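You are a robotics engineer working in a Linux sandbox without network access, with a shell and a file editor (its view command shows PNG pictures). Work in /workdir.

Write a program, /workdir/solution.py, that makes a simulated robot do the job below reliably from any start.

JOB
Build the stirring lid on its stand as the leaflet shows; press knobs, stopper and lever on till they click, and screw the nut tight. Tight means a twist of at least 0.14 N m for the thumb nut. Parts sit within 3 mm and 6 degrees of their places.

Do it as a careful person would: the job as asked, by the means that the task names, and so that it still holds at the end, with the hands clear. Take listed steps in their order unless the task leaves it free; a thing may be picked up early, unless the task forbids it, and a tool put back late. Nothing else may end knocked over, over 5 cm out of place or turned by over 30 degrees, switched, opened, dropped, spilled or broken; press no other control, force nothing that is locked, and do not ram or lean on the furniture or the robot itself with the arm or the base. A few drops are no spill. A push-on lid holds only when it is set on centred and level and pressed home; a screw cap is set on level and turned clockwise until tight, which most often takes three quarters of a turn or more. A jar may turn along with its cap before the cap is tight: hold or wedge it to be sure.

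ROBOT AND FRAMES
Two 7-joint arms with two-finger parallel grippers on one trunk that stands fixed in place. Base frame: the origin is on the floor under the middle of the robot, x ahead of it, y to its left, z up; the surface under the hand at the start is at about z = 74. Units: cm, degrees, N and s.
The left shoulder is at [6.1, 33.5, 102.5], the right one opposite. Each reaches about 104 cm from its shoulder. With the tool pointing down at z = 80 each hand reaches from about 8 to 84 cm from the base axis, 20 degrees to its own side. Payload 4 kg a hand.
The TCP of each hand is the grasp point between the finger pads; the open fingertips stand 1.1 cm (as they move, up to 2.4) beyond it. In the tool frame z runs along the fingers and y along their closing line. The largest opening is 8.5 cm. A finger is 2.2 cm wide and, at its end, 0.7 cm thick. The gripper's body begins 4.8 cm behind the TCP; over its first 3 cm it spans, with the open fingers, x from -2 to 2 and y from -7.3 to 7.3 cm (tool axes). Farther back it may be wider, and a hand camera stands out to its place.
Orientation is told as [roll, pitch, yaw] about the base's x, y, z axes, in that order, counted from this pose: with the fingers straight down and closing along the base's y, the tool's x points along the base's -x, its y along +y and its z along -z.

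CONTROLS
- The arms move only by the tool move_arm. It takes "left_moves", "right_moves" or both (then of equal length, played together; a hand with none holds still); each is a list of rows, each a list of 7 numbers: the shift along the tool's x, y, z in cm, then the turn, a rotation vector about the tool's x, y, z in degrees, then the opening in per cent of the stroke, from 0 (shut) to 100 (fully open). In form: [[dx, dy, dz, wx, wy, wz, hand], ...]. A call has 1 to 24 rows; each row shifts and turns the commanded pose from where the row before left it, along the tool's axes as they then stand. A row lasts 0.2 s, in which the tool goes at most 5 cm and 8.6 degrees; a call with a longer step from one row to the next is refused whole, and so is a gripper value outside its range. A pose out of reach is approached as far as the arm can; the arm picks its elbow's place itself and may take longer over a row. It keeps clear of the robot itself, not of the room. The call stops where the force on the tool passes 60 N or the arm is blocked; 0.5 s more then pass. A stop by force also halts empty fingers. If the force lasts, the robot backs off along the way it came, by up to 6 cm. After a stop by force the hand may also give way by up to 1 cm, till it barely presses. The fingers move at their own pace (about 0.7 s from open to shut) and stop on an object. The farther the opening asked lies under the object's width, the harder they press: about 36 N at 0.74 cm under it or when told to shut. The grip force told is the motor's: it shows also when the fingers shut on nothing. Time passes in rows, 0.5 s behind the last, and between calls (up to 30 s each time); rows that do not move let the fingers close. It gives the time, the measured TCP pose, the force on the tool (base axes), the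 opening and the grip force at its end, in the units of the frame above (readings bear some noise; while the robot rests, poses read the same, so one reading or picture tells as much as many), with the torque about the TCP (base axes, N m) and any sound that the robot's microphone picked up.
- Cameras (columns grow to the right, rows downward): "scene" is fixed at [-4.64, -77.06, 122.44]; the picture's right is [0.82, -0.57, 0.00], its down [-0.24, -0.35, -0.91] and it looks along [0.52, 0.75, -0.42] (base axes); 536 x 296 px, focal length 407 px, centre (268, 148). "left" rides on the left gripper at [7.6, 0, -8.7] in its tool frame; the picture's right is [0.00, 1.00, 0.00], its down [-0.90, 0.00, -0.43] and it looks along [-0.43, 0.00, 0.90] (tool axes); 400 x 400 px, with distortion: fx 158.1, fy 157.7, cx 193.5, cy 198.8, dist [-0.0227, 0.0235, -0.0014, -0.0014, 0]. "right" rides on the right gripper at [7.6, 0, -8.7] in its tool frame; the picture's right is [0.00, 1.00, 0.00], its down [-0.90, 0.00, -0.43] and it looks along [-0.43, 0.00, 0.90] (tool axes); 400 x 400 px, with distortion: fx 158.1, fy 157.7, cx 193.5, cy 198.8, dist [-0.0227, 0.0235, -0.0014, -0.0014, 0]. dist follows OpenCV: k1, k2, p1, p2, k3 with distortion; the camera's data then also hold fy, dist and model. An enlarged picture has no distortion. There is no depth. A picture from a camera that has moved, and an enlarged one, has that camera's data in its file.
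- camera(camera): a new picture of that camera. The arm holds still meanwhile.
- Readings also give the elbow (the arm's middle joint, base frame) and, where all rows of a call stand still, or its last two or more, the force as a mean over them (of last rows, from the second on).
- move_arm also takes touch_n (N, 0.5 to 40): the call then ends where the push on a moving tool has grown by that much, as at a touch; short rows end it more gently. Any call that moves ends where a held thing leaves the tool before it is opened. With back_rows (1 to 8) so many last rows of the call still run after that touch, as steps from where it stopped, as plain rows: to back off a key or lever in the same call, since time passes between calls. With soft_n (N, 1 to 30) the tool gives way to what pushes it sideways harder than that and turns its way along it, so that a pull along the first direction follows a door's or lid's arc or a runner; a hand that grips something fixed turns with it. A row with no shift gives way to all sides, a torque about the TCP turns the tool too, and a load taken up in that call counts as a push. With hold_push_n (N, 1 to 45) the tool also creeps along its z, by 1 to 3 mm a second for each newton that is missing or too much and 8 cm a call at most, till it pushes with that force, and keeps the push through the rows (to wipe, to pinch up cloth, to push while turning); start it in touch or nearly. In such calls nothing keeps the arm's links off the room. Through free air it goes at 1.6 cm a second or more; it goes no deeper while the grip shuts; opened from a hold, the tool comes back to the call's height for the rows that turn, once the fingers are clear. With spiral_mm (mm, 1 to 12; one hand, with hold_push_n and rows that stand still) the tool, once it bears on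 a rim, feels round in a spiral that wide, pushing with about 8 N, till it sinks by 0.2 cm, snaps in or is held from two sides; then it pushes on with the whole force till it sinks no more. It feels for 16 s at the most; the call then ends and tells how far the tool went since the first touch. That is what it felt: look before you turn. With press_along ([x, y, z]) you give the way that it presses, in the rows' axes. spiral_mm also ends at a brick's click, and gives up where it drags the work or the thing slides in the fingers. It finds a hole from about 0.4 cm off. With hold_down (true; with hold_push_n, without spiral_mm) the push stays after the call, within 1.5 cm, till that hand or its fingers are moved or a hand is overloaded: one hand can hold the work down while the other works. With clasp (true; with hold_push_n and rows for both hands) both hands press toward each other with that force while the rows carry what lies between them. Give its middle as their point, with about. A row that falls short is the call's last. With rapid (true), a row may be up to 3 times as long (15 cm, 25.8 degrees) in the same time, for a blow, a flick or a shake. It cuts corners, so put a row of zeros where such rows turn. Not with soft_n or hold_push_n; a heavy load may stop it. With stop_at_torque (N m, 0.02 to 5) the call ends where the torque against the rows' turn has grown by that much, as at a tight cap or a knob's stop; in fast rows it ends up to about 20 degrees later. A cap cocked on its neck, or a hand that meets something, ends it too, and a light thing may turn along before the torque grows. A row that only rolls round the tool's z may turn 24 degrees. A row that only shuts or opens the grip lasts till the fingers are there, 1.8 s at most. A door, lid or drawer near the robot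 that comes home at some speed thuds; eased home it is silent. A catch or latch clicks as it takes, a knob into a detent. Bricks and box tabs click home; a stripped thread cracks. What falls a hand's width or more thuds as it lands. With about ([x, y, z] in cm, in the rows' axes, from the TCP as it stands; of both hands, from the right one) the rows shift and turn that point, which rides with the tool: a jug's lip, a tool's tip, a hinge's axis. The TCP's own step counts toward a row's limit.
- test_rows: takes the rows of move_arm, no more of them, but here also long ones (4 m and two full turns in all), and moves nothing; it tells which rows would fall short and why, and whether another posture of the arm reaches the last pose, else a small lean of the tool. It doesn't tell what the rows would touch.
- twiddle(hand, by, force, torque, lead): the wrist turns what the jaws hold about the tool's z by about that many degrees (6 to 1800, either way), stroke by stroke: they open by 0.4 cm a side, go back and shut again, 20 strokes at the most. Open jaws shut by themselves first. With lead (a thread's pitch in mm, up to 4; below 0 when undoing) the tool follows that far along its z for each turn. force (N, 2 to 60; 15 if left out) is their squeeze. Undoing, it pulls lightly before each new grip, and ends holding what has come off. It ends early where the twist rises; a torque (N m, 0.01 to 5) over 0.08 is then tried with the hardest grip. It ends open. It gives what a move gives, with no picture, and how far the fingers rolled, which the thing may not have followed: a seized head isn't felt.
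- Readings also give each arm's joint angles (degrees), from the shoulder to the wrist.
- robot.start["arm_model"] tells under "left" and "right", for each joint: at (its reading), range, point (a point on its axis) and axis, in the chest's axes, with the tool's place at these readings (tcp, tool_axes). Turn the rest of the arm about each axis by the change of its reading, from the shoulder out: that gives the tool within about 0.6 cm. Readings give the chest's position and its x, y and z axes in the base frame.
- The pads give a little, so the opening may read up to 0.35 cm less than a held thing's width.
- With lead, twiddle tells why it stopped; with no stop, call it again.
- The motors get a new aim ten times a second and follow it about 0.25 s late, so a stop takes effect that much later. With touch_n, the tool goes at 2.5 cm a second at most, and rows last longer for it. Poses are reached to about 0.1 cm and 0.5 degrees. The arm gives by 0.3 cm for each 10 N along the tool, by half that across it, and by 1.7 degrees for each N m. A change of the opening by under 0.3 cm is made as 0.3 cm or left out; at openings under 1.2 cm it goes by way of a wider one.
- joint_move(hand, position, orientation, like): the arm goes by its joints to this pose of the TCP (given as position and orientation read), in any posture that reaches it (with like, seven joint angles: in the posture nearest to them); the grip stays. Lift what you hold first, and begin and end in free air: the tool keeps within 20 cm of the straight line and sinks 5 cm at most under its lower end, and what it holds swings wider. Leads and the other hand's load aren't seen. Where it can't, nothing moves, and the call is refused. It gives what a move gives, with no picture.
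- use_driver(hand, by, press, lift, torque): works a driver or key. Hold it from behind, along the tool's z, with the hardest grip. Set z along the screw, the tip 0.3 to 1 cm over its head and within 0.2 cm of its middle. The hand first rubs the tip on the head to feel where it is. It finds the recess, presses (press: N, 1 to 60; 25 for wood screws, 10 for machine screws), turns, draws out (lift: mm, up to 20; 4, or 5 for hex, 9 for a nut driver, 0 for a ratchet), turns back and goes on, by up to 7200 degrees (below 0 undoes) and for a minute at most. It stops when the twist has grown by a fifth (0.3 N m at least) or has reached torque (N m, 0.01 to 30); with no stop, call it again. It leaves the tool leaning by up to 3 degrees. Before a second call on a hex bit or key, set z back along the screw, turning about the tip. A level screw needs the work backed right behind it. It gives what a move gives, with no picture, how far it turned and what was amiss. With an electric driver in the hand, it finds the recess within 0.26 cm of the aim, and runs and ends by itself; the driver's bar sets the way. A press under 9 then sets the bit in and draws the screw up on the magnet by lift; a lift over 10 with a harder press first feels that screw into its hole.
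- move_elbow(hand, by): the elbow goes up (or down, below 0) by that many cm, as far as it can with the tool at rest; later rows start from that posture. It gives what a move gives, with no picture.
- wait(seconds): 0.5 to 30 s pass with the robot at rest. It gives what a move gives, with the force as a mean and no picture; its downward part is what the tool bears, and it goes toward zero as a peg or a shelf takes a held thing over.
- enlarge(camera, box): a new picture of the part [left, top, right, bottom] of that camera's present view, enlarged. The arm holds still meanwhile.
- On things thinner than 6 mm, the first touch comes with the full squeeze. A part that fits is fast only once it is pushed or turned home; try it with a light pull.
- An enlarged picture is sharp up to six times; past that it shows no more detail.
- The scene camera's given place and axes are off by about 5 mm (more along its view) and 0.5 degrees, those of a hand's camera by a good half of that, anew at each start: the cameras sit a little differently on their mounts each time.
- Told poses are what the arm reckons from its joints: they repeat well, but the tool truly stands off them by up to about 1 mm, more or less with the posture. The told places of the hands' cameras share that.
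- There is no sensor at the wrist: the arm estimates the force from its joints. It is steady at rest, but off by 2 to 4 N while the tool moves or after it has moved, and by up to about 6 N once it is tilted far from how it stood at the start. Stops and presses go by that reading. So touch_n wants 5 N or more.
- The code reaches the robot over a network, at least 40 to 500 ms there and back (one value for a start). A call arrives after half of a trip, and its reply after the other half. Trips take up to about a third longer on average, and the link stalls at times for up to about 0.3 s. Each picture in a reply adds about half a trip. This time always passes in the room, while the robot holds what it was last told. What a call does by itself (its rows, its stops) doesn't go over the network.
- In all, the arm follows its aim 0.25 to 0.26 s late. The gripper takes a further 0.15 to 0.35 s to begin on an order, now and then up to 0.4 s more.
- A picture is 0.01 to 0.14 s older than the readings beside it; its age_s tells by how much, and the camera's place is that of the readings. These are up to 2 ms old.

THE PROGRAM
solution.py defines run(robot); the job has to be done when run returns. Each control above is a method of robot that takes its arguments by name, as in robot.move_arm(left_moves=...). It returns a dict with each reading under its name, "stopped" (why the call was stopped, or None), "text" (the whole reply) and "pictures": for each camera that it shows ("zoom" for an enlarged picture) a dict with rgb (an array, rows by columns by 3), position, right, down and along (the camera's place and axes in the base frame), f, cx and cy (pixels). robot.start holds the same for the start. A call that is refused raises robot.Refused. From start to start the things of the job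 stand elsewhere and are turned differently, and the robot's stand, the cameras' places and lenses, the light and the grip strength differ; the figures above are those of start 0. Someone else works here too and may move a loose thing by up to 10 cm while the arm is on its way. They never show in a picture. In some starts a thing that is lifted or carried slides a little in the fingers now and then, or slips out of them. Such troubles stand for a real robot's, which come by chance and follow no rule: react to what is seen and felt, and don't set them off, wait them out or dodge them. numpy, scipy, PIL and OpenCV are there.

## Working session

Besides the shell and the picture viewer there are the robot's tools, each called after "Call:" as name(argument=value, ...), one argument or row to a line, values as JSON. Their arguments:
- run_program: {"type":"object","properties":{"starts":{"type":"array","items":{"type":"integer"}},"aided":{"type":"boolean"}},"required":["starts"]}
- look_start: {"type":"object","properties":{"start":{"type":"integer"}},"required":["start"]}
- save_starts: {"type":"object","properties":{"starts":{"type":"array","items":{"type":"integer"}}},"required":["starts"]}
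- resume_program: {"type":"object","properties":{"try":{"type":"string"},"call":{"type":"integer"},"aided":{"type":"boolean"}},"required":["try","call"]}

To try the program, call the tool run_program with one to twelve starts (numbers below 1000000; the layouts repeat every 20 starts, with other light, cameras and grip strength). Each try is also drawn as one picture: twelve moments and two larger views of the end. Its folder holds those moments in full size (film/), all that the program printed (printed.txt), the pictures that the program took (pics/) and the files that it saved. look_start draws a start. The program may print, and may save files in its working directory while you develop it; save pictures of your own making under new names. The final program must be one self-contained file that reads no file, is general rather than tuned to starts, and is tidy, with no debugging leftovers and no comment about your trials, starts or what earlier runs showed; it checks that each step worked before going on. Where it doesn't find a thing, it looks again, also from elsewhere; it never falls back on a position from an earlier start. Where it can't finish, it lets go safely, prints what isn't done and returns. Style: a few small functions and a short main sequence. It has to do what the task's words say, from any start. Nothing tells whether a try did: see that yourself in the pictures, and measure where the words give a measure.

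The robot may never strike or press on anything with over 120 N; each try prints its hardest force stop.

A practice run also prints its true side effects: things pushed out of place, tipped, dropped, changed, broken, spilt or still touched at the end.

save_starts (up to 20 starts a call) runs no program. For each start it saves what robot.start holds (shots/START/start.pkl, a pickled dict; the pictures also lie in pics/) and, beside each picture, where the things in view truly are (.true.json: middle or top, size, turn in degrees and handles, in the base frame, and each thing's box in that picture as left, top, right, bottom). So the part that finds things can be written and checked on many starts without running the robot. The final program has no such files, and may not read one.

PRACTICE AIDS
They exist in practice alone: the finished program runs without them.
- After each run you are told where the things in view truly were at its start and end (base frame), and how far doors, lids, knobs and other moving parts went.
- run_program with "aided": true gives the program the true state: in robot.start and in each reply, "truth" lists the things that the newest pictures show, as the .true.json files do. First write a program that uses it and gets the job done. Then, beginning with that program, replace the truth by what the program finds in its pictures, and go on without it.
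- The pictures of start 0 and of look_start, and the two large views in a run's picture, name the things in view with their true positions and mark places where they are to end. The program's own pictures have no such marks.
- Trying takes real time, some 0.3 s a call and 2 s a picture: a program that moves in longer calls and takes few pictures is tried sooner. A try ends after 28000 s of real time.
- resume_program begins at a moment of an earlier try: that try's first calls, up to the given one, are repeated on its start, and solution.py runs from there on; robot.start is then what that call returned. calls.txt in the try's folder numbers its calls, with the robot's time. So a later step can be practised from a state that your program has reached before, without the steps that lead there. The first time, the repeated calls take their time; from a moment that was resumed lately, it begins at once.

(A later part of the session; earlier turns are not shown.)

```bash
cd /workdir && cat src/h_survey.py src/i_plan.py
```

```text
# --------------------------------------------------------------------------------------- surveying

def camera_over(bench, x, y, height, yaw=0.0):
    return shift(x, y, bench.table + height) @ turn(Z, yaw) @ DOWN @ shift(*-CAMERA[:3, 3])


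def oblongs(view, colour, level, size):
    """Poses of the patches of a colour, at a height, that have about the size of an oblong."""
    grid = np.stack(np.meshgrid(np.arange(15, 80, 0.25), np.arange(-70, 70, 0.25), level, indexing="ij"), axis=-1)[:, :, 0]
    mask = (sample(view.likeness(colour), view.project(grid)) > 0.4) & view.shows(grid, through_fingers=True)
    mask = cv2.morphologyEx(mask.astype(np.uint8), cv2.MORPH_OPEN, np.ones((3, 3)))
    for gap in (1, 7):
        closed = cv2.morphologyEx(mask, cv2.MORPH_CLOSE, np.ones((gap, gap)))
        for contour in cv2.findContours(closed, cv2.RETR_EXTERNAL, cv2.CHAIN_APPROX_SIMPLE)[0]:
            middle, sides, yaw = cv2.minAreaRect(grid[contour[:, 0, 1], contour[:, 0, 0], :2].astype(np.float32))
            for quarter in range(4):
                if abs(np.roll(sides, quarter) - size).max() < 2.6:
                    yield shift(*middle) @ turn(Z, yaw + 90 * quarter)


def find_fixture(bench, kind, views, skew=180):
    """Finds the stand or a board by the slab that it has on the table, turned no more than so far."""
    slab = kind.shape.pieces[0]
    low, high = slab.corners.min(axis=0), slab.corners.max(axis=0)
    found = [(IDENTITY, 0.0)]
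    for view in views:
        for pose in oblongs(view, slab.colour, bench.table + high[2], (high - low)[:2]):
            pose = pose @ shift(*-(low + high)[:2] / 2, bench.table)
            if abs(heading(pose[:3, 0])) <= skew:
                found.append(fit(kind.shape, pose, views, np.multiply(SLIDING, 2), reach=1.5, blockers=bench.blockers()))
    pose, share = max(found, key=lambda pair: pair[1])
    if share > 0.45:
        bench.things.append(Thing(kind, pose))
    return share > 0.45


def find_leaflet(bench, views):
    behind = shift(*bench.one(STAND).pose[:3, 3]) @ shift(11.5)
    tries = [fit(LEAFLET.shape, behind @ shift(y=aside) @ turn(Z, yaw), views, (3, 3, 0.001, 0.01, 0.01, 8), reach=2.0)
             for aside in (-6, -3, 0, 3, 6) for yaw in (-5, 5)]
    bench.things = [thing for thing in bench.things if thing.kind is not LEAFLET]
    bench.things.append(Thing(LEAFLET, max(tries, key=lambda pair: pair[1])[0]))


def find_stand(bench):
    for arm, x, y in zip(bench.arms * 2, (40, 40, 32, 32), (8, -5, 22, -20)):
        travel(bench, arm, camera_over(bench, x, y, 45))
        view = arm.panorama()
        if find_fixture(bench, STAND, [view]):
            return find_leaflet(bench, [view])
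    raise Trouble("the stand is not to be seen")


def fingertip_views(bench, arm):
    """Pictures of those fingertips that stand out against the bare table."""
    eye, found = (arm.pose @ CAMERA)[:3, 3], []
    for tip in apply(arm.pose, [(1, 4.5 * side, 0) for side in PAIR]):
        behind = eye + (tip - eye) * (bench.table - eye[2]) / (tip[2] - eye[2])
        ahead, aside, _ = behind - bench.one(STAND).pose[:3, 3]
        if -21 < ahead < 8 and abs(aside) > 13:
            found.append(arm.look(tip, 1))
    return found


def calibrate(bench, arm):
    """Finds how a camera sits on its hand, and its colour cast, from pictures of the stand and of the fingers."""
    stand = bench.one(STAND)
    target, views, tips = apply(stand.pose, [0, 0, 4]), [], []
    for yaw, lean in ((0, (0, -0.5)), (0, (0, 0.5)), (45, (-0.5, 0)), (90, (-0.3, 0)), (165, (0.1, 0)), (270, (-0.3, 0.1))):
        pose = viewpoint(bench, arm, target, (*lean, 1), 25, yaw * arm.outward)
        if pose is not None:
            travel(bench, arm, pose)
            views.append(arm.look(target, 12))
            tips += fingertip_views(bench, arm)
    return fit_mount(arm, stand, views, tips)


def fit_mount(arm, stand, views, tips):
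    """Lays the stand and the fingers on the pictures by moving the camera on its hand; gives the share that agrees."""
    first, step = stand.pose, np.zeros(15)
    plate = apply(first, [[(x, y, 1.0) for x in np.linspace(-6, 9, 12) for y in (-6, 6)]])
    colour = np.median(np.hstack([sample(view.smooth, view.project(plate)) for view in views])[0], axis=0)
    arm.balance = np.array([0.92, 1.0, 1.065]) * colour[1] / colour
    for extra, rise, reach in (([], 0.05, 1.2), ([], 0.05, 0.6), (tips, 0.15, 0.25), (tips, 0.15, 0.2)):
        def place(step):
            arm.skew = turn(step[12:])
            arm.mount = stepped(inverse(CAMERA) @ arm.skew @ CAMERA, step[:6])
            return [stepped(first, step[6:12])] * len(views) + [view.tool for view in extra]

        sightings = [(STAND.shape, view) for view in views] + [(fingers(view.width), view) for view in extra]
        spread = (0.25, 0.25, 0.4, 0.3, 0.3, 0.3, 1, 1, rise, 0.01, 0.01, 5, 0.15, 0.15, 0.4)
        step, share = adjust(sightings, place, spread, reach, step=step)
    stand.pose = place(step)[0]
    return share


def overlook(bench, arm, offsets, height):
    """Panoramas of an arm's side of the table, from places ahead of the stand and outward of it."""
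    views, (x, y) = [], bench.one(STAND).pose[:2, 3]
    for ahead, outward in offsets:
        for yaw in (0, 15, -15, 30, -30):
            pose = camera_over(bench, x + ahead, y + outward * arm.outward, height, yaw)
            if arm.posture(pose) and bench.headroom(arm, [pose])[0] > 1.5:
                travel(bench, arm, pose)
                views.append(arm.panorama())
                break
    return views


def taken(bench, point):
    """Whether a point is off the table, or filled by the leaflet or by a part that is already known."""
    behind = apply(inverse(bench.one(LEAFLET).pose), point)
    if behind[0] < -42 or abs(behind[1]) > 58 or behind[0] > (0.5 * behind[2] if abs(behind[1]) < 22 else 12):
        return True
    return any(
        piece.holds(apply(inverse(thing.pose), point), 0.3)
        for thing in bench.around() if thing.kind not in FIXTURES for piece in thing.shape.pieces)


def sightings(bench, kind, views, floor):
    """Yields the pose and the share of each likely sight of a kind of part that lies about as high as a floor."""
    offset = kind.shape.pieces[0].corners.mean(axis=0) - kind.shape.middle
    points = candidates(kind, views, floor + kind.shape.middle[2] + offset[2],
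                        bench.blockers(*bench.all(SMALL_BOARD), *bench.all(LARGE_BOARD)))
    if kind is PADDLE and bench.all(LARGE_BOARD):
        points.insert(0, apply(bench.one(LARGE_BOARD).pose, (7.7, -4.97, 5.0)))
    for point in itertools.islice((point for point in points if not taken(bench, point)), 8):
        seeing = sorted((view for view in views if view.shows(point[None])[0]),
                        key=lambda view: angle(view.camera[:3, 3] - point, Z))
        if seeing:
            yield recognise(kind, point - offset * Z, seeing[:2], bench.relief(), bench.blockers())


def take_stock(bench, views, kinds, floor):
    """Looks through panoramas for the parts whose places are not known."""
    for kind in kinds:
        wanted, doubtful = [thing for thing in bench.all(kind) if thing.pose is None], []
        for pose, share in sightings(bench, kind, views, floor) if wanted else ():
            if share < 0.55:
                doubtful.append((pose, share))
            elif not taken(bench, apply(pose, kind.shape.middle)):
                wanted.pop().pose = pose
            if not wanted:
                break
        for pose, share in sorted(doubtful, key=lambda pair: -pair[1]):
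            if wanted and share > 0.3 and not taken(bench, apply(pose, kind.shape.middle)):
                wanted.pop().pose = pose


def overview(bench, arm):
    """Panoramas of all that lies on an arm's side of the stand, from higher up on the side of the large parts."""
    return overlook(bench, arm, ((-10, 16), (-10, 32)), 35 + 5 * arm.outward)


def survey(bench):
    """Finds the stand, sets the cameras right by it, and finds the boards, the leaflet and the parts."""
    find_stand(bench)
    views = []
    for arm, board in zip(bench.arms, (LARGE_BOARD, SMALL_BOARD)):
        calibrate(bench, arm)
        bench.table = bench.one(STAND).pose[2, 3]
        side = overview(bench, arm)
        find_fixture(bench, board, side, 45)
        views += side
    find_leaflet(bench, views)
    bench.things += [Thing(seat.kind) for seat in SEATS]
    bench.unseen = 0.0
    take_stock(bench, views, PLAINEST_FIRST, bench.table + 1.0)


def restock(bench):
    """Looks over the table again for loose parts that have been moved."""
    views = [view for arm in bench.arms for view in overview(bench, arm)]
    doubted = {thing: thing.pose for thing in bench.loose()
               if fit(thing.shape, thing.pose, views, SLIDING, blockers=bench.blockers(thing))[1] < 0.3}
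    for thing in doubted:
        thing.pose = None
    take_stock(bench, views, PLAINEST_FIRST, bench.table + 1.0)
    for thing, pose in doubted.items():
        if thing.pose is None and not taken(bench, apply(pose, thing.shape.middle)):
            thing.pose = pose


def search(bench, thing):
    """Looks for a part that is not where it was: near there, then all over both sides of the table."""
    last, (x, y), thing.pose = thing.middle if thing.pose is not None else None, bench.one(STAND).pose[:2, 3], None
    places = [(-10, -16), (-10, -32), (-10, 16), (-10, 32), (-16, -8), (-4, -44), (-16, -44), (-16, 8), (-4, 44), (-2, -8)]
    if last is not None:
        places = [(min(last[0] - x - 4, -4), last[1] - y)] + places
    for ahead, aside in places:
        for arm in sorted(bench.arms, key=lambda arm: -arm.outward * (y + aside)):
            views = overlook(bench, arm, [(ahead, (aside + side) * arm.outward) for side in (-6, 6)], 32)
            if len(views) == 2:
                take_stock(bench, views, [thing.kind], bench.table + 1.0)
                break
        if thing.pose is not None:
            return
    raise Trouble(f"the {thing.kind.name} is not to be seen")


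def look_round(bench, arm, thing):
    """Close pictures of a part from several sides; none if the hand does not get to two of them."""
    radius, span = thing.shape.radius + 2.0, 17 + thing.shape.radius
    views = look_from(bench, arm, thing.middle, radius, [(-0.1, 0.6, 1), (-0.55, 0, 1), (-0.1, -0.6, 1)], span)
    if len(views) < 2:
        views += look_from(bench, arm, thing.middle, radius, [(0, 0, 1), (0.4, 0, 1)], span)
    return views if len(views) > 1 else []


def examine(bench, arm, thing):
    """Finds just how a loose part lies; tells whether it is still there."""
    kind, views = thing.kind, look_round(bench, arm, thing)
    pose, share = recognise(kind, thing.middle, views, bench.relief(thing), bench.blockers(thing)) if views else (None, 0)
    if share < (0.58 if kind is LID else 0.35):
        return False
    thing.pose = pose
    if kind.hole and not hole_is_down(bench, arm, thing, views):
        thing.pose = pose @ kind.flip
    return True


def hole_is_down(bench, arm, thing, views):
    """Looks at the ends of a part until it is plain whether the hole is in the end taken for its underside."""
    axis = unit(thing.pose[:3, 2] * [1, 1, 0])
    for side, veer in itertools.product((0, 25, -25), (0, 180)):
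        evidence = hole_shows(thing.kind, thing.pose, views, bench.blockers(thing))
        if abs(evidence) > 0.1:
            break
        views = views + look_from(bench, arm, thing.middle, 2.0, [apply(turn(Z, side + veer), axis) + 0.9 * Z], 18)
    return evidence > 0


# --------------------------------------------------------------------------------------- planning

Reach = collections.namedtuple("Reach", "cost part opening")
Plan = collections.namedtuple("Plan", "cost arm grasp width start end play", defaults=[0.45])


@functools.cache
def grasps(kind):
    """All ways to lay the pads on a kind of part: poses of the tool in its frame, widths, and how poor each hold is."""
    grid = np.array(list(itertools.product((-0.8, -0.4, 0, 0.4, 0.8), repeat=3)))
    beyond, aside = np.array(list(itertools.product([*np.arange(-0.3, 0.75, 0.1), 1.0, 1.5], np.arange(-0.9, 1, 0.15)))).T
    tools, widths, costs = [], [], []
    for (middle, axis, width, half), side, pitch in itertools.product(kind.grips, (0, 180), range(0, 360, 15)):
        facing = shift(*middle) @ swing(Y, axis) @ turn(Z, side) @ turn(Y, pitch)
        patch = (grid * half) @ facing[:3, :3]
        inside = np.minimum(1.1 - abs(patch[:, :1] - aside), beyond - patch[:, 2:])
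        covered, deepest = np.mean(inside > 0, axis=0), inside.max(axis=0)
        cost = 2 * (1 - covered) + 1.5 * np.clip(0.7 - deepest, 0, None) + 0.4 * abs(aside) + 0.05 * beyond
        good = (covered > 0.35) & (deepest > 0.28)
        moved = np.repeat(facing[None], good.sum(), axis=0)
        moved[:, :3, 3] = apply(facing, np.column_stack([aside, 0 * aside, beyond - fingertip(width)])[good])
        tools.append(moved)
        widths.append(np.full(len(moved), width))
        costs.append(cost[good] + 0.8 * (width != kind.grips[0][2]) + 0.3 * np.linalg.norm(np.subtract(middle, kind.grips[0][0])))
    return np.concatenate(tools), np.concatenate(widths), np.concatenate(costs)


def openings(kind, grasp, width):
    """The openings from which the hand can close on a part and meet it nowhere else, each with a penalty."""
    points = apply(inverse(grasp), np.vstack([kind.shape.corners, kind.shape.skin]))
    points[:, 1] = abs(points[:, 1])
    for opening, penalty in ((width + 1.2, 0.0), (max(width + 0.6, 1.4), 0.5)):
        boxes = np.vstack([*hand_boxes(width + 0.25), *hand_boxes(opening)])
        if not ((points[:, None] > boxes[:, 0] - 0.07) & (points[:, None] < boxes[:, 1] + 0.07)).all(axis=2).any():
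            yield opening, penalty


def tilt_costs(parts, tools, limit, scale):
    """For each grasp on each pose of a part: the cost of the hand's lean, if it closes about level."""
    ups = parts[:, 2, :3].T
    tilt, slope = np.degrees(np.arccos(np.clip(-tools[:, :3, 2] @ ups, -1, 1))), abs(tools[:, :3, 1] @ ups)
    return np.where((tilt < limit) & (slope < 0.22), (tilt / scale) ** 2 + 8 * slope, np.inf)


def clear_reaches(relief, kind, parts, costs, grasp, width):
    """Those poses of a part in which the hand has room to close on it, the cheapest first."""
    usable = np.isfinite(costs)
    parts, costs = parts[usable], costs[usable]
    usable = relief.gaps(parts @ grasp, hand_points(width)[0], Relief.EXACT) > 0.1
    found = []
    for opening, penalty in openings(kind, grasp, width) if usable.any() else ():
        tips, knuckles, rest = hand_points(round(opening, 1))
        clear = usable.copy()
        for points, margin, least in ((tips, Relief.TIGHT, 0.1), (knuckles, Relief.EASY, 0.3), (rest, Relief.LOOSE, 0.8)):
            clear[clear] = relief.gaps(parts[clear] @ grasp, points, margin) > least
        cramped = sum(relief.gaps(parts[clear] @ grasp, tips, margin) < 0.1 for margin in (Relief.EASY, Relief.LOOSE))
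        found += [Reach(cost, part, opening) for cost, part in zip(costs[clear] + penalty + np.array([0, 0.15, 1.2])[cramped], parts[clear])]
    return sorted(found, key=lambda reach: reach.cost)


def handiest(arm, reaches, grasp, lift, known):
    """The reach that suits an arm best, with the cost of its posture added."""
    best = Reach(np.inf, None, None)
    for reach in reaches:
        if reach.cost >= best.cost:
            break
        tool = reach.part @ grasp
        key = (arm.side, *np.rint(tool[:3, :3] * 20).flat, *np.rint(tool[:3, 3] / 2))
        if key not in known:
            postures = [arm.posture(tool), arm.posture(raised(tool, lift))]
            known[key] = 0.4 * max(posture[1] for posture in postures) if all(postures) else np.inf
        best = min(best, reach._replace(cost=reach.cost + known[key]), key=lambda reach: reach.cost)
    return best


def plan_move(bench, thing, goals, lean, lift, centred=False, stand_in=None):
    """The best way to take a part and bring it to one of some poses, with the hand leaning no more than so far there."""
    kind, pose, relief = (stand_in or thing).kind, (stand_in or thing).pose, bench.relief(thing)
    tools, widths, costs = grasps(kind)
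    if centred:
        costs = np.where(np.linalg.norm(tools[:, :2, 3], axis=1) < 0.01, costs, np.inf)
    if kind.round and abs(pose[2, 2]) < 0.999:
        pose = pose @ turn(Z, heading(pose[2, :2]))
    starts, ends = pose @ kind.symmetries, np.concatenate([goal @ kind.symmetries for goal in goals])
    _, first, facing = np.unique(tools[:, :3, :3].round(3).reshape(-1, 9), axis=0, return_index=True, return_inverse=True)
    taking, leaving = tilt_costs(starts, tools[first], 68, 45), tilt_costs(ends, tools[first], lean, 0.6 * lean)
    bounds = costs + (taking.min(axis=1) + leaving.min(axis=1))[facing]
    best, known, patience = Plan(np.inf, *[None] * 5), {}, 80
    for n in np.argsort(bounds):
        if bounds[n] >= best.cost or patience == 0:
            break
        takes = clear_reaches(relief, kind, starts, taking[facing[n]], tools[n], widths[n])
        leaves = takes and clear_reaches(relief, kind, ends, leaving[facing[n]], tools[n], widths[n])
        for arm in bench.arms if leaves else ():
            start, end = handiest(arm, takes, tools[n], 4.0, known), handiest(arm, leaves, tools[n], lift, known)
            if costs[n] + start.cost + end.cost < best.cost:
                best = Plan(costs[n] + start.cost + end.cost, arm, tools[n], widths[n], start, end)
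        patience -= bool(leaves and best.arm)
    return best if best.arm else None


def free_spots(bench, thing):
    """Places on the bare table in front of the stand with the most room round them."""
    spots = bench.one(STAND).pose[:3, 3] + [(ahead, aside, 0) for ahead in (-13.5, -17) for aside in (0, 4, -4, 8)]
    round_about = np.array([(x, y, 0) for x in np.arange(-5, 5.1) for y in np.arange(-5, 5.1)])
    filled = bench.relief(thing).height(spots[:, None] + round_about, Relief.LOOSE) > bench.table + 0.3
    room = np.where(filled, np.linalg.norm(round_about, axis=1), 5.0).min(axis=1).clip(None, 5.0)
    return spots[np.argsort(-room, kind="stable")[:3]]


def plan_regrasp(bench, thing):
    """A way to set a part down on the bare table, upright or else with its top toward the robot, for a better hold."""
    kind, spots = thing.kind, free_spots(bench, thing)
    upright = [[turn(Z, yaw) @ tilt for yaw in range(0, 360, 360 if kind.round and tilt[2, 2] > 0.99 else 30)]
               for tilt in kind.stands if tilt[2, 2] > 0.5]
    lying = [[turn(Z, yaw - heading(tilt[:3, 2])) @ tilt for tilt in kind.stands if tilt[2, 2] < 0.5 for yaw in yaws]
             for yaws in ((165, 180, 195), range(0, 360, 30))]
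    for turns, spot in itertools.product(filter(None, upright + lying), spots):
        goals = [placed(pose, spot - apply(pose, kind.shape.middle) * [1, 1, 0] - apply(pose, kind.shape.corners)[:, 2].min() * Z)
                 for pose in turns]
        plan = plan_move(bench, thing, goals, 68, 3.0)
        if plan:
            return plan
    return None


def plan_rough(bench, thing):
    """A way to pinch a part anyhow, where it lies too close to something for a proper hold, and bring it into the open."""
    corners = apply(thing.pose, thing.shape.corners)
    foot = np.r_[thing.middle[:2], corners[:, 2].min()]
    radius, height = np.linalg.norm((corners - foot)[:, :2], axis=1).max(), np.ptp(corners[:, 2])
    lump = Thing(turned(thing.kind.name, [rod("white", radius, 0, height)], 2 * radius, (0, height)), shift(*foot))
    plan = radius < 3.6 and plan_move(bench, thing, [shift(*spot) for spot in free_spots(bench, thing)], 40, 3.0, stand_in=lump)
    if not plan:
        raise Trouble(f"the {thing.kind.name} lies where it cannot be taken")
    own = inverse(plan.start.part) @ thing.pose
    return plan._replace(grasp=inverse(own) @ plan.grasp, play=2 * radius - 0.5,
                         start=plan.start._replace(part=thing.pose), end=plan.end._replace(part=plan.end.part @ own))
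```

```bash
cd /workdir && cat src/j_work.py
```

```text
# --------------------------------------------------------------------------------------- handling

def lower(arm, goal, pace=0.25):
    """Goes down to a pose unless something is touched first; gives how far above it the hand is."""
    arm.move(goal, pace=pace, touch_n=6.0)
    return arm.pose[2, 3] - goal[2, 3]


def press(arm, force, **options):
    """Bears straight down with a force."""
    arm.rows(np.zeros((3, 6)), hold_push_n=force, press_along=(-Z @ arm.pose[:3, :3]).tolist(), **options)


def locate(bench, thing):
    """Makes sure of where and how a loose part lies, and looks for it if it is gone."""
    for _ in range(3):
        if thing.pose is not None:
            side = 1 if thing.middle[1] > 0 else -1
            if any(examine(bench, arm, thing) for arm in bench.arms[::side]):
                return
        search(bench, thing)
    raise Trouble(f"the {thing.kind.name} cannot be made out")


def glance(bench, arm, thing, pose):
    """Where a part that should be at a pose is seen from where the hand is, and how well."""
    view = arm.look(apply(pose, thing.shape.middle), thing.shape.radius + 1.0)
    seen, share = refit(thing.shape, pose, [view], SLIDING, blockers=bench.blockers(thing))
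    return thing.kind.nearest(seen, pose), share


def apart(thing, a, b):
    """How far a part's middle moves from one pose to another."""
    return np.linalg.norm(apply(a, thing.shape.middle) - apply(b, thing.shape.middle))


def close_on(bench, thing, plan):
    """Closes the fingers on a part, after a last look at it from just above."""
    arm, name = plan.arm, thing.kind.name
    arm.grip(plan.start.opening)
    travel(bench, arm, raised(plan.start.part @ plan.grasp, 4.0))
    seen, share = glance(bench, arm, thing, plan.start.part)
    if share < 0.3 or apart(thing, seen, plan.start.part) > 0.5:
        raise Trouble(f"the {name} is not where it was")
    tool = seen @ plan.grasp
    arm.move(raised(tool, 2.5))
    short = lower(arm, tool)
    if short > 0.3:
        arm.move(raised(tool, 4.0))
        arm.shunned.append(tool)
        raise Trouble(f"the fingers met something beside the {name}")
    if short > 0.12:
        arm.move(raised(tool, short + 0.1))
    arm.grip(plan.width - 0.3 if thing.kind is SEAL else 0)
    ahead, _, deeper = difference(arm.pose, tool)[:3]
    arm.held, arm.hold, arm.gripped = thing, shift(ahead, 0, deeper) @ inverse(plan.grasp), arm.width
    thing.pose = None
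    if not -plan.play < arm.width - plan.width < 0.25:
        let_go(arm, plan.start.opening)
        arm.shunned.append(tool)
        raise Trouble(f"the {name} was not gripped as planned")


def take(bench, thing, plan):
    """Grips a part and lifts it; a nut that is on its thread is undone first."""
    threaded = thing.kind is NUT and apart(thing, thing.pose, bench.seat_pose(SEATS[-1])) < 0.75
    close_on(bench, thing, plan)
    if threaded:
        unscrew(plan.arm)
    plan.arm.move(raised(plan.arm.pose, 3.5), pace=1.0)
    check_hold(plan.arm)


def seen_in_hand(kind, pose, view):
    """Where a part is in the fingers: as it was, unless the picture agrees clearly better with a slide or a turn."""
    across, middle = view.tool[:3, 1], apply(view.tool, [0, 0, fingertip(view.width) - 0.5])
    upward = unit(np.cross(across, middle - view.camera[:3, 3]))
    pivot = frame(upward, across, np.cross(upward, across), middle)
    before = fit(kind.shape, pose, [view], (0.01, 0.05, 0.005, 0.05, 0.05, 0.05), pivot, 0.1)[1]
    tries = [(pose, max(0.45, before + 0.15)), refit(kind.shape, pose, [view], (0.5, 0.05, 0.005, 0.05, 0.2, 0.05), pivot)]
    if before < 0.6 and not kind.round:
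        for axis, degrees in itertools.product((across, pose[:3, 2]), (-14, -7, 7, 14)):
            tries.append(fit(kind.shape, about(middle, turn(axis, degrees)) @ pose, [view], (0.5, 0.05, 0.1, 3, 3, 3), pivot))
    return max(tries, key=lambda pair: pair[1])[0]


def check_hold(arm):
    """Makes sure that the part is still in the fingers, and of where it is there."""
    thing, pose = arm.held, arm.pose @ arm.hold
    if arm.width < arm.gripped - 0.5 or arm.reading("grasp_force") < 0.5:
        raise Trouble(f"the {arm.release().kind.name} slipped out of the fingers")
    view = arm.look(apply(pose, thing.shape.middle), thing.shape.radius + 0.5)
    arm.hold = inverse(arm.pose) @ seen_in_hand(thing.kind, pose, view)


def let_go(arm, opening):
    """Opens the fingers and lifts them clear."""
    arm.release()
    arm.grip(opening)
    arm.move(raised(arm.pose, 4.0), pace=1.0)


def set_down(bench, plan):
    arm = plan.arm
    travel(bench, arm, raised(plan.end.part @ inverse(arm.hold), 3.0))
    check_hold(arm)
    tool = plan.end.part @ inverse(arm.hold)
    arm.move(raised(tool, 0.7))
    lower(arm, raised(tool, -0.15), pace=0.12)
    let_go(arm, plan.end.opening)


def put_away(bench, arm):
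    """Sets down on the bare table what a hand holds, lying as it does in the fingers."""
    thing = arm.held
    lift = next(lift for lift in range(1, 60) if bench.headroom(arm, [raised(arm.pose, lift)])[0] > 1.0)
    arm.move(raised(arm.pose, lift), pace=0.5)
    outline = np.vstack([apply(arm.hold, thing.shape.corners), *hand_points(round(arm.width + 1.2, 1))])
    options = []
    for spot, yaw in itertools.product(free_spots(bench, thing), range(0, 360, 30)):
        tool = turn(Z, yaw) @ arm.pose
        tool = shift(*(spot - apply(tool @ arm.hold, thing.shape.middle))) @ tool
        lift = -bench.relief().gaps(tool[None], outline, Relief.EASY)[0]
        if arm.posture(raised(tool, lift)) and arm.posture(raised(tool, lift + 3)):
            options.append((lift + 0.1 * arm.posture(raised(tool, lift))[1], raised(tool, lift)))
    if options:
        tool = min(options, key=lambda option: option[0])[1]
        travel(bench, arm, raised(tool, 3.0))
        lower(arm, raised(tool, -0.15))
    let_go(arm, arm.width + 1.2)


def fetch(bench, thing, seat):
    """Takes a part so that it can go straight down on its seat, standing it up on the table first if need be."""
    screwed = thing.kind is NUT
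    for _ in range(6):
        locate(bench, thing)
        plan = plan_move(bench, thing, [bench.seat_pose(seat)], 5 if screwed else 22, seat.lead + 2.5, screwed)
        if plan:
            take(bench, thing, plan)
            return plan
        plan = plan_regrasp(bench, thing) or plan_rough(bench, thing)
        take(bench, thing, plan)
        set_down(bench, plan)
    raise Trouble(f"the {thing.kind.name} does not stay upright")


# --------------------------------------------------------------------------------------- building

TIGHT = 0.22
PITCH = 1.25


def sight_base(bench, arm, seat):
    """Looks at what a part goes on, and corrects its place."""
    base = bench.one(seat.base)
    view = arm.look(base.middle, base.shape.radius)
    pose, share = fit(base.shape, base.pose, [view], SLIDING, reach=0.3, blockers=bench.blockers(base))
    if share > 0.3:
        base.pose = pose


def insert(bench, seat, plan):
    """Brings the part in hand over its seat and down on it, feeling for the way in."""
    arm = plan.arm
    spin = inverse(bench.seat_pose(seat)) @ plan.end.part

    def tool_at(height):
        return raised(bench.seat_pose(seat) @ spin @ inverse(arm.hold), height)

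    def straight_to(height):
        return raised(arm.pose, tool_at(height)[2, 3] - arm.pose[2, 3])

    travel(bench, arm, tool_at(seat.lead + 2.5))
    entered = max(seat.lead - 0.8, 0.0)
    for ahead in (0.0, 0.18, -0.18, 0.0):
        for height in (seat.lead + 0.6, seat.lead + 0.3):
            sight_base(bench, arm, seat)
            check_hold(arm)
            arm.move(tool_at(height) @ shift(ahead))
        short = lower(arm, tool_at(entered) @ shift(ahead), 0.15)
        if short > (0.95 if seat.kind is NUT else 0.33):
            press(arm, 8.0, spiral_mm=4.0)
            short = lower(arm, straight_to(entered), 0.15)
        if short < 0.95 if seat.kind is NUT else short < 0.45 and lower(arm, straight_to(0.0), 0.15) < 0.45:
            return
        arm.move(straight_to(seat.lead + 1.5), pace=0.5)
    arm.shunned.append(tool_at(0.0))
    raise Trouble(f"the {seat.kind.name} does not go down on its seat")


def twiddle(arm, degrees, torque):
    """Turns the nut in the fingers along its thread; gives what the robot tells of it."""
    text = arm.call("twiddle", hand=arm.side, by=degrees, force=15, torque=torque, lead=PITCH * np.sign(degrees))["text"]
    arm.opening = arm.width
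    return text


def screw_down(arm):
    """Turns the nut until the wrist has twice felt it come up tight; tells whether it has."""
    tight = 0
    for _ in range(8):
        tight += "rose to the torque" in twiddle(arm, 720, TIGHT)
        if tight == 2:
            break
    return tight == 2


def unscrew(arm):
    for _ in range(4):
        print(twiddle(arm, -900, 2 * TIGHT))
        if arm.width < arm.gripped + 0.2:
            break
    arm.grip(0)


def push_home(bench, arm, seat):
    """Presses a part that sits on its pin with the tips of the shut fingers, until it clicks."""
    opening, top = (0.7, 2.3) if seat.kind is LEVER else (0.0, 2 * seat.kind.shape.middle[2])
    tool = swing(arm.pose[:3, 2], -Z) @ arm.pose
    tool = placed(tool, apply(bench.seat_pose(seat), [0, 0, top + fingertip(opening)]))
    travel(bench, arm, raised(tool, 2.0))
    arm.grip(opening)
    lower(arm, raised(tool, -0.3), 0.15)
    for force in (32.0, 44.0):
        if not arm.clicks:
            press(arm, force)
    arm.move(raised(tool, 3.0), pace=1.0)
    arm.grip(3.0)


def fasten(bench, seat, plan):
    """Screws or presses the part in hand home, as its kind wants, and lets go of it."""
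    arm = plan.arm
    tight = seat.kind is not NUT or screw_down(arm)
    if seat.click and seat.kind is not LEVER and not arm.clicks:
        press(arm, 21.0)
    let_go(arm, plan.end.opening)
    if not tight:
        raise Trouble("the thumb nut does not get tight")
    if seat.click and not arm.clicks:
        push_home(bench, arm, seat)


def confirm(bench, arm, thing, seat):
    """Makes sure that a part is on its seat: by its click, by a glance or, in doubt, from several sides."""
    sight_base(bench, arm, seat)
    thing.pose = goal = bench.seat_pose(seat)
    if seat.click and arm.clicks:
        return
    seen, share = glance(bench, arm, thing, goal)
    if share < 0.5 or apart(thing, seen, goal) > 0.25 or ALWAYS:
        seen, share = fit(thing.shape, goal, look_round(bench, arm, thing), blockers=bench.blockers(thing))
        if share < 0.25 or apart(thing, seen, goal) > 0.35 or angle(seen[:3, 2], Z) > 8:
            raise Trouble(f"the {thing.kind.name} is not seen on its seat")
    if seat.click:
        print(f"No click was heard from the {thing.kind.name}, though it is down on its seat.")


def straighten(bench, seat):
    """Turns a part that is free to swivel on its pin back into line."""
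    thing, goal = bench.one(seat.kind), bench.seat_pose(seat)
    for _ in range(4):
        views = look_round(bench, bench.arms[0], thing) or look_round(bench, bench.arms[1], thing)
        fits = [fit(thing.shape, goal @ turn(Z, yaw), views, SLIDING, blockers=bench.blockers(thing))
                for yaw in range(-90, 90, 10)]
        thing.pose = max(fits, key=lambda pair: pair[1])[0]
        askew = wrapped(heading(goal[:3, 0]) - heading(thing.pose[:3, 0]), 180)
        if abs(askew) < 2.5:
            return
        plan = plan_move(bench, thing, [goal], 22, 4.0)
        if not plan:
            break
        with contextlib.suppress(Trouble):
            close_on(bench, thing, plan)
            plan.arm.move(about(goal[:3, 3], turn(Z, askew)) @ plan.arm.pose)
            let_go(plan.arm, plan.start.opening)
    print(f"The {thing.kind.name} stands askew.")


def recover(bench):
    """Empties the hands, and takes what has fallen to lie on what was under it."""
    for arm in bench.arms:
        if arm.held:
            with contextlib.suppress(Trouble):
                put_away(bench, arm)
    for thing in bench.loose():
        corners = apply(thing.pose, thing.shape.corners)
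        floor = bench.relief(thing, *bench.all(PADDLE)).height(corners, Relief.EXACT)
        thing.pose = raised(thing.pose, -max((corners[:, 2] - floor).min(), 0.0))


def install(bench, seat):
    """Puts a part on its seat, beginning anew from wherever it lies if something goes wrong."""
    for arm in bench.arms:
        arm.shunned = []
    for attempt in range(6):
        thing = min((thing for thing in bench.all(seat.kind) if not thing.fitted),
                    key=lambda thing: np.inf if thing.pose is None else -thing.pose[2, 2])
        try:
            if attempt:
                restock(bench)
            plan = fetch(bench, thing, seat)
            plan.arm.clicks = 0
            insert(bench, seat, plan)
            fasten(bench, seat, plan)
            confirm(bench, plan.arm, thing, seat)
        except Trouble as trouble:
            print(f"Trying again, as {trouble}.")
            recover(bench)
        else:
            thing.fitted = True
            return
    raise Trouble(f"the {seat.kind.name} does not get to its place")


def build(bench, seats):
    for seat in seats:
        install(bench, seat)
        for swivelling in SEATS:
            if (seat.kind, swivelling.kind) in ((LEVER, LEVER), (NUT, BAR), (NUT, LEVER)):
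                straighten(bench, swivelling)


def run(robot):
    bench = Bench(robot)
    try:
        survey(bench)
        build(bench, SEATS)
    except Trouble as trouble:
        print(f"Stopped, as {trouble}. Not fitted:",
              ", ".join(thing.kind.name for thing in bench.things if thing.kind not in FIXTURES and not thing.fitted) or "all")
    for arm in bench.arms:
        with contextlib.suppress(Trouble):
            park(bench, arm)
```

```bash
cd /workdir && cat bsurvey.py pano.py ed.py show.py && ls runs | tail -30 && (time OMP_NUM_THREADS=1 python3 bsurvey.py '020*,021*') 2>&1 | tail -40
```

```text
"""bsurvey.py runglob : replays the survey's perception on saved panoramas"""
import dev,pano,numpy as np,cv2,glob,sys,time,multiprocessing as mp
cv2.setNumThreads(1)
C=dev.load();np.set_printoptions(precision=1,suppress=True);TN={getattr(C,v).name:k for k,v in dev.NAMES.items()}
def one(run):
    b,V=pano.bench(C,run,0);P=[p for p in pano.panos(C,V,0,125)][1:5];t0=time.process_time()
    T={(t['name'],tuple(t['centre'])):t for v in V if v.n<=P[-1].n for t in (v.truth or [])};T=list(T.values())+dev.truth(int(run.split('start')[1]))
    b.things=[b.one(C.STAND),b.one(C.LEAFLET)];out=[]
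    if not C.find_fixture(b,C.LARGE_BOARD,P[:2],45): out.append('NO LARGE')
    if not C.find_fixture(b,C.SMALL_BOARD,P[2:],45): out.append('NO SMALL')
    b.things+=[C.Thing(s.kind) for s in C.SEATS];log={};f=C.recognise
    def g(kind,*a,**k):
        o=f(kind,*a,**k);log[o[0].tobytes()]=o[1]
        if len(sys.argv)>2 and kind.name==sys.argv[2]: print(a[0],C.apply(o[0],kind.shape.middle),round(C.heading(o[0][:3,0])),round(o[1],2))
        return o
    C.recognise=g;C.take_stock(b,P,C.PLAINEST_FIRST,b.table+1.);C.recognise=f
    for t in b.things:
        if t.kind in C.FIXTURES: continue
        if t.pose is None: out.append('MISS '+t.kind.name);continue
        q=min((q for q in T if q['name']==TN[t.kind.name]),key=lambda q:np.linalg.norm(q['centre']-t.middle));e=np.linalg.norm(q['centre']-t.middle);s=log.get(t.pose.tobytes(),0)
        if e>.5 or s<.5: out.append('%s%s %.2f e%.1f'%('BAD '*int(e>.5),t.kind.name,s,e))
    return '%s %.0fs %s'%(run,time.process_time()-t0,' | '.join(out))
if __name__=='__main__':
    runs=sorted(r[5:-12] for g in sys.argv[1].split(',') for r in glob.glob('runs/'+g+'/state_0.pkl'))
    with mp.Pool(2) as p:
        for s in p.imap(one,runs): print(s,flush=True)
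"""helpers: rebuild the bench and the panoramas of a run"""
import dev,numpy as np,pickle,cv2,types,glob
def bench(C,run,state=0):
    run=glob.glob('/workdir/runs/'+run)[0];D=pickle.load(open(f'{run}/state_{state}.pkl','rb'));K=dev.kinds(C)
    st=pickle.load(open('/workdir/shots/0/start.pkl','rb'));st={**st,**D['readings'],**D['model']}
    b=C.Bench(types.SimpleNamespace(start=st));b.table=D['table'];b.unseen=0.
    for a,d in zip(b.arms,D['arms']): vars(a).update(d)
    for n,d in D['things']: t=C.Thing(K[n]);vars(t).update(d);b.things.append(t)
    V,arms=dev.views(C,run)
    for a in b.arms: vars(arms[a.side]).update(mount=a.mount,skew=a.skew,balance=a.balance)
    return b,V
def panos(C,V,lo=0,hi=1e9):
    out=[];V=[v for v in V if lo<=v.n<=hi];i=0
    while i+6<=len(V):
        G=V[i:i+6]
        if G[-1].n-G[0].n==5 and all(np.allclose(g.told_tool,G[0].told_tool,atol=.06) for g in G):
            whole,focal,centre=np.zeros((800,1160,3),np.uint8),495.,np.array([580.,600.])
            for g in G:
                z=focal/g.focal;cv2.warpAffine(g.rgb,np.column_stack([z*np.eye(2),centre-z*g.centre]),whole.shape[1::-1],whole,borderMode=cv2.BORDER_TRANSPARENT)
            g.arm.told,g.arm.width=g.told_tool,g.width
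            v=C.View(dict(rgb=whole,right=g.told[:3,0],down=g.told[:3,1],along=g.told[:3,2],position=g.told[:3,3],f=focal,cx=centre[0],cy=centre[1]),g.arm);v.n=g.n;v.truth=g.truth;out.append(v);i+=6
        else: i+=1
    return out
def draw(C,v,things):
    im=v.rgb.copy()
    for t in things:
        if t.pose is None: continue
        i=t.shape.outline(C.apply(C.inverse(t.pose),v.camera[:3,3]))[0]
        for p in v.project(C.apply(t.pose,t.shape.points[i])):
            if abs(p).max()<1e4: cv2.circle(im,(int(p[0]*8),int(p[1]*8)),8,(255,0,255),-1,cv2.LINE_AA,3)
    return im
def loadpan(C,f):
    D=pickle.load(open(f,'rb'));s=int(f[:-4].split('start')[-1]);b=dev.fakebench(C,s);A={a.side:a for a in b.arms};V=[]
    for k,a in A.items(): a.mount,a.skew,a.balance=D['arms'][k]
    for rgb,told,fo,c,tool,w,side in D['views']:
        v=C.View(dict(rgb=rgb,right=told[:3,0],down=told[:3,1],along=told[:3,2],position=told[:3,3],f=fo,cx=c[0],cy=c[1]),A[side]);v.told_tool,v.width=tool,w;V.append(v)
    b.things=[C.Thing(C.STAND,D['stand'])]+[C.Thing(C.LEAFLET,D['leaflet'])]*(D['leaflet'] is not None);b.table=D['stand'][2,3]
    return b,V,s
import os;os.chdir('/workdir')
def sub(f,a,b):
    import glob
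    f=glob.glob(f'src/{f}_*.py')[0] if len(f)==1 else f
    s=open(f).read();assert s.count(a)==1,(f,a,s.count(a));open(f,'w').write(s.replace(a,b))
"""show.py run [first seat [last seat]] : condensed call log"""
import sys,re,glob
run=glob.glob('/workdir/runs/'+sys.argv[1]+'*')[-1];a=int(sys.argv[2]) if len(sys.argv)>2 else -1;b=int(sys.argv[3]) if len(sys.argv)>3 else (a if a>=0 else 99)
cur=-1
for l in open(run+'/calls.log'):
    l=l.rstrip()
    if l.startswith('====='): cur=int(l.split()[1])
    if not a<=cur<=b: continue
    w=l.split()
    if w[0].isdigit():
        if w[2]=='enlarge' or (w[1] in('travel','survey','examine','search') and l.endswith(' ')==False and re.search(r'\] [\d.]+$',l)): continue
        l=re.sub(r'move_arm ([lr])=\((\d+),\[.*?\],([\d.]+)\)',r'\1\2',l)
    print(l[:330])
013_start9
014_start0
015_start0
016_start0
017_start0
018_start0
019_start1
019_start11
019_start14
019_start2
019_start3
019_start7
020_start1
020_start2
020_start3
020_start4
020_start5
020_start6
020_start8
020_start9
021_start10
021_start12
021_start13
021_start14
021_start15
021_start16
021_start17
021_start18
021_start19
021_start7
020_start1 20s 
020_start2 21s 
020_start3 19s 
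020_start4 21s 
020_start5 22s 
020_start6 25s 
020_start8 23s 
020_start9 21s 
021_start10 21s 
021_start12 25s 
021_start13 21s 
021_start14 23s long spring 0.44 e0.2
021_start15 19s 
021_start16 23s 
021_start17 17s 
021_start18 20s BAD stopper 0.56 e0.7
021_start19 20s 
021_start7 19s 

real	4m8.282s
user	7m32.148s
sys	0m10.830s
```

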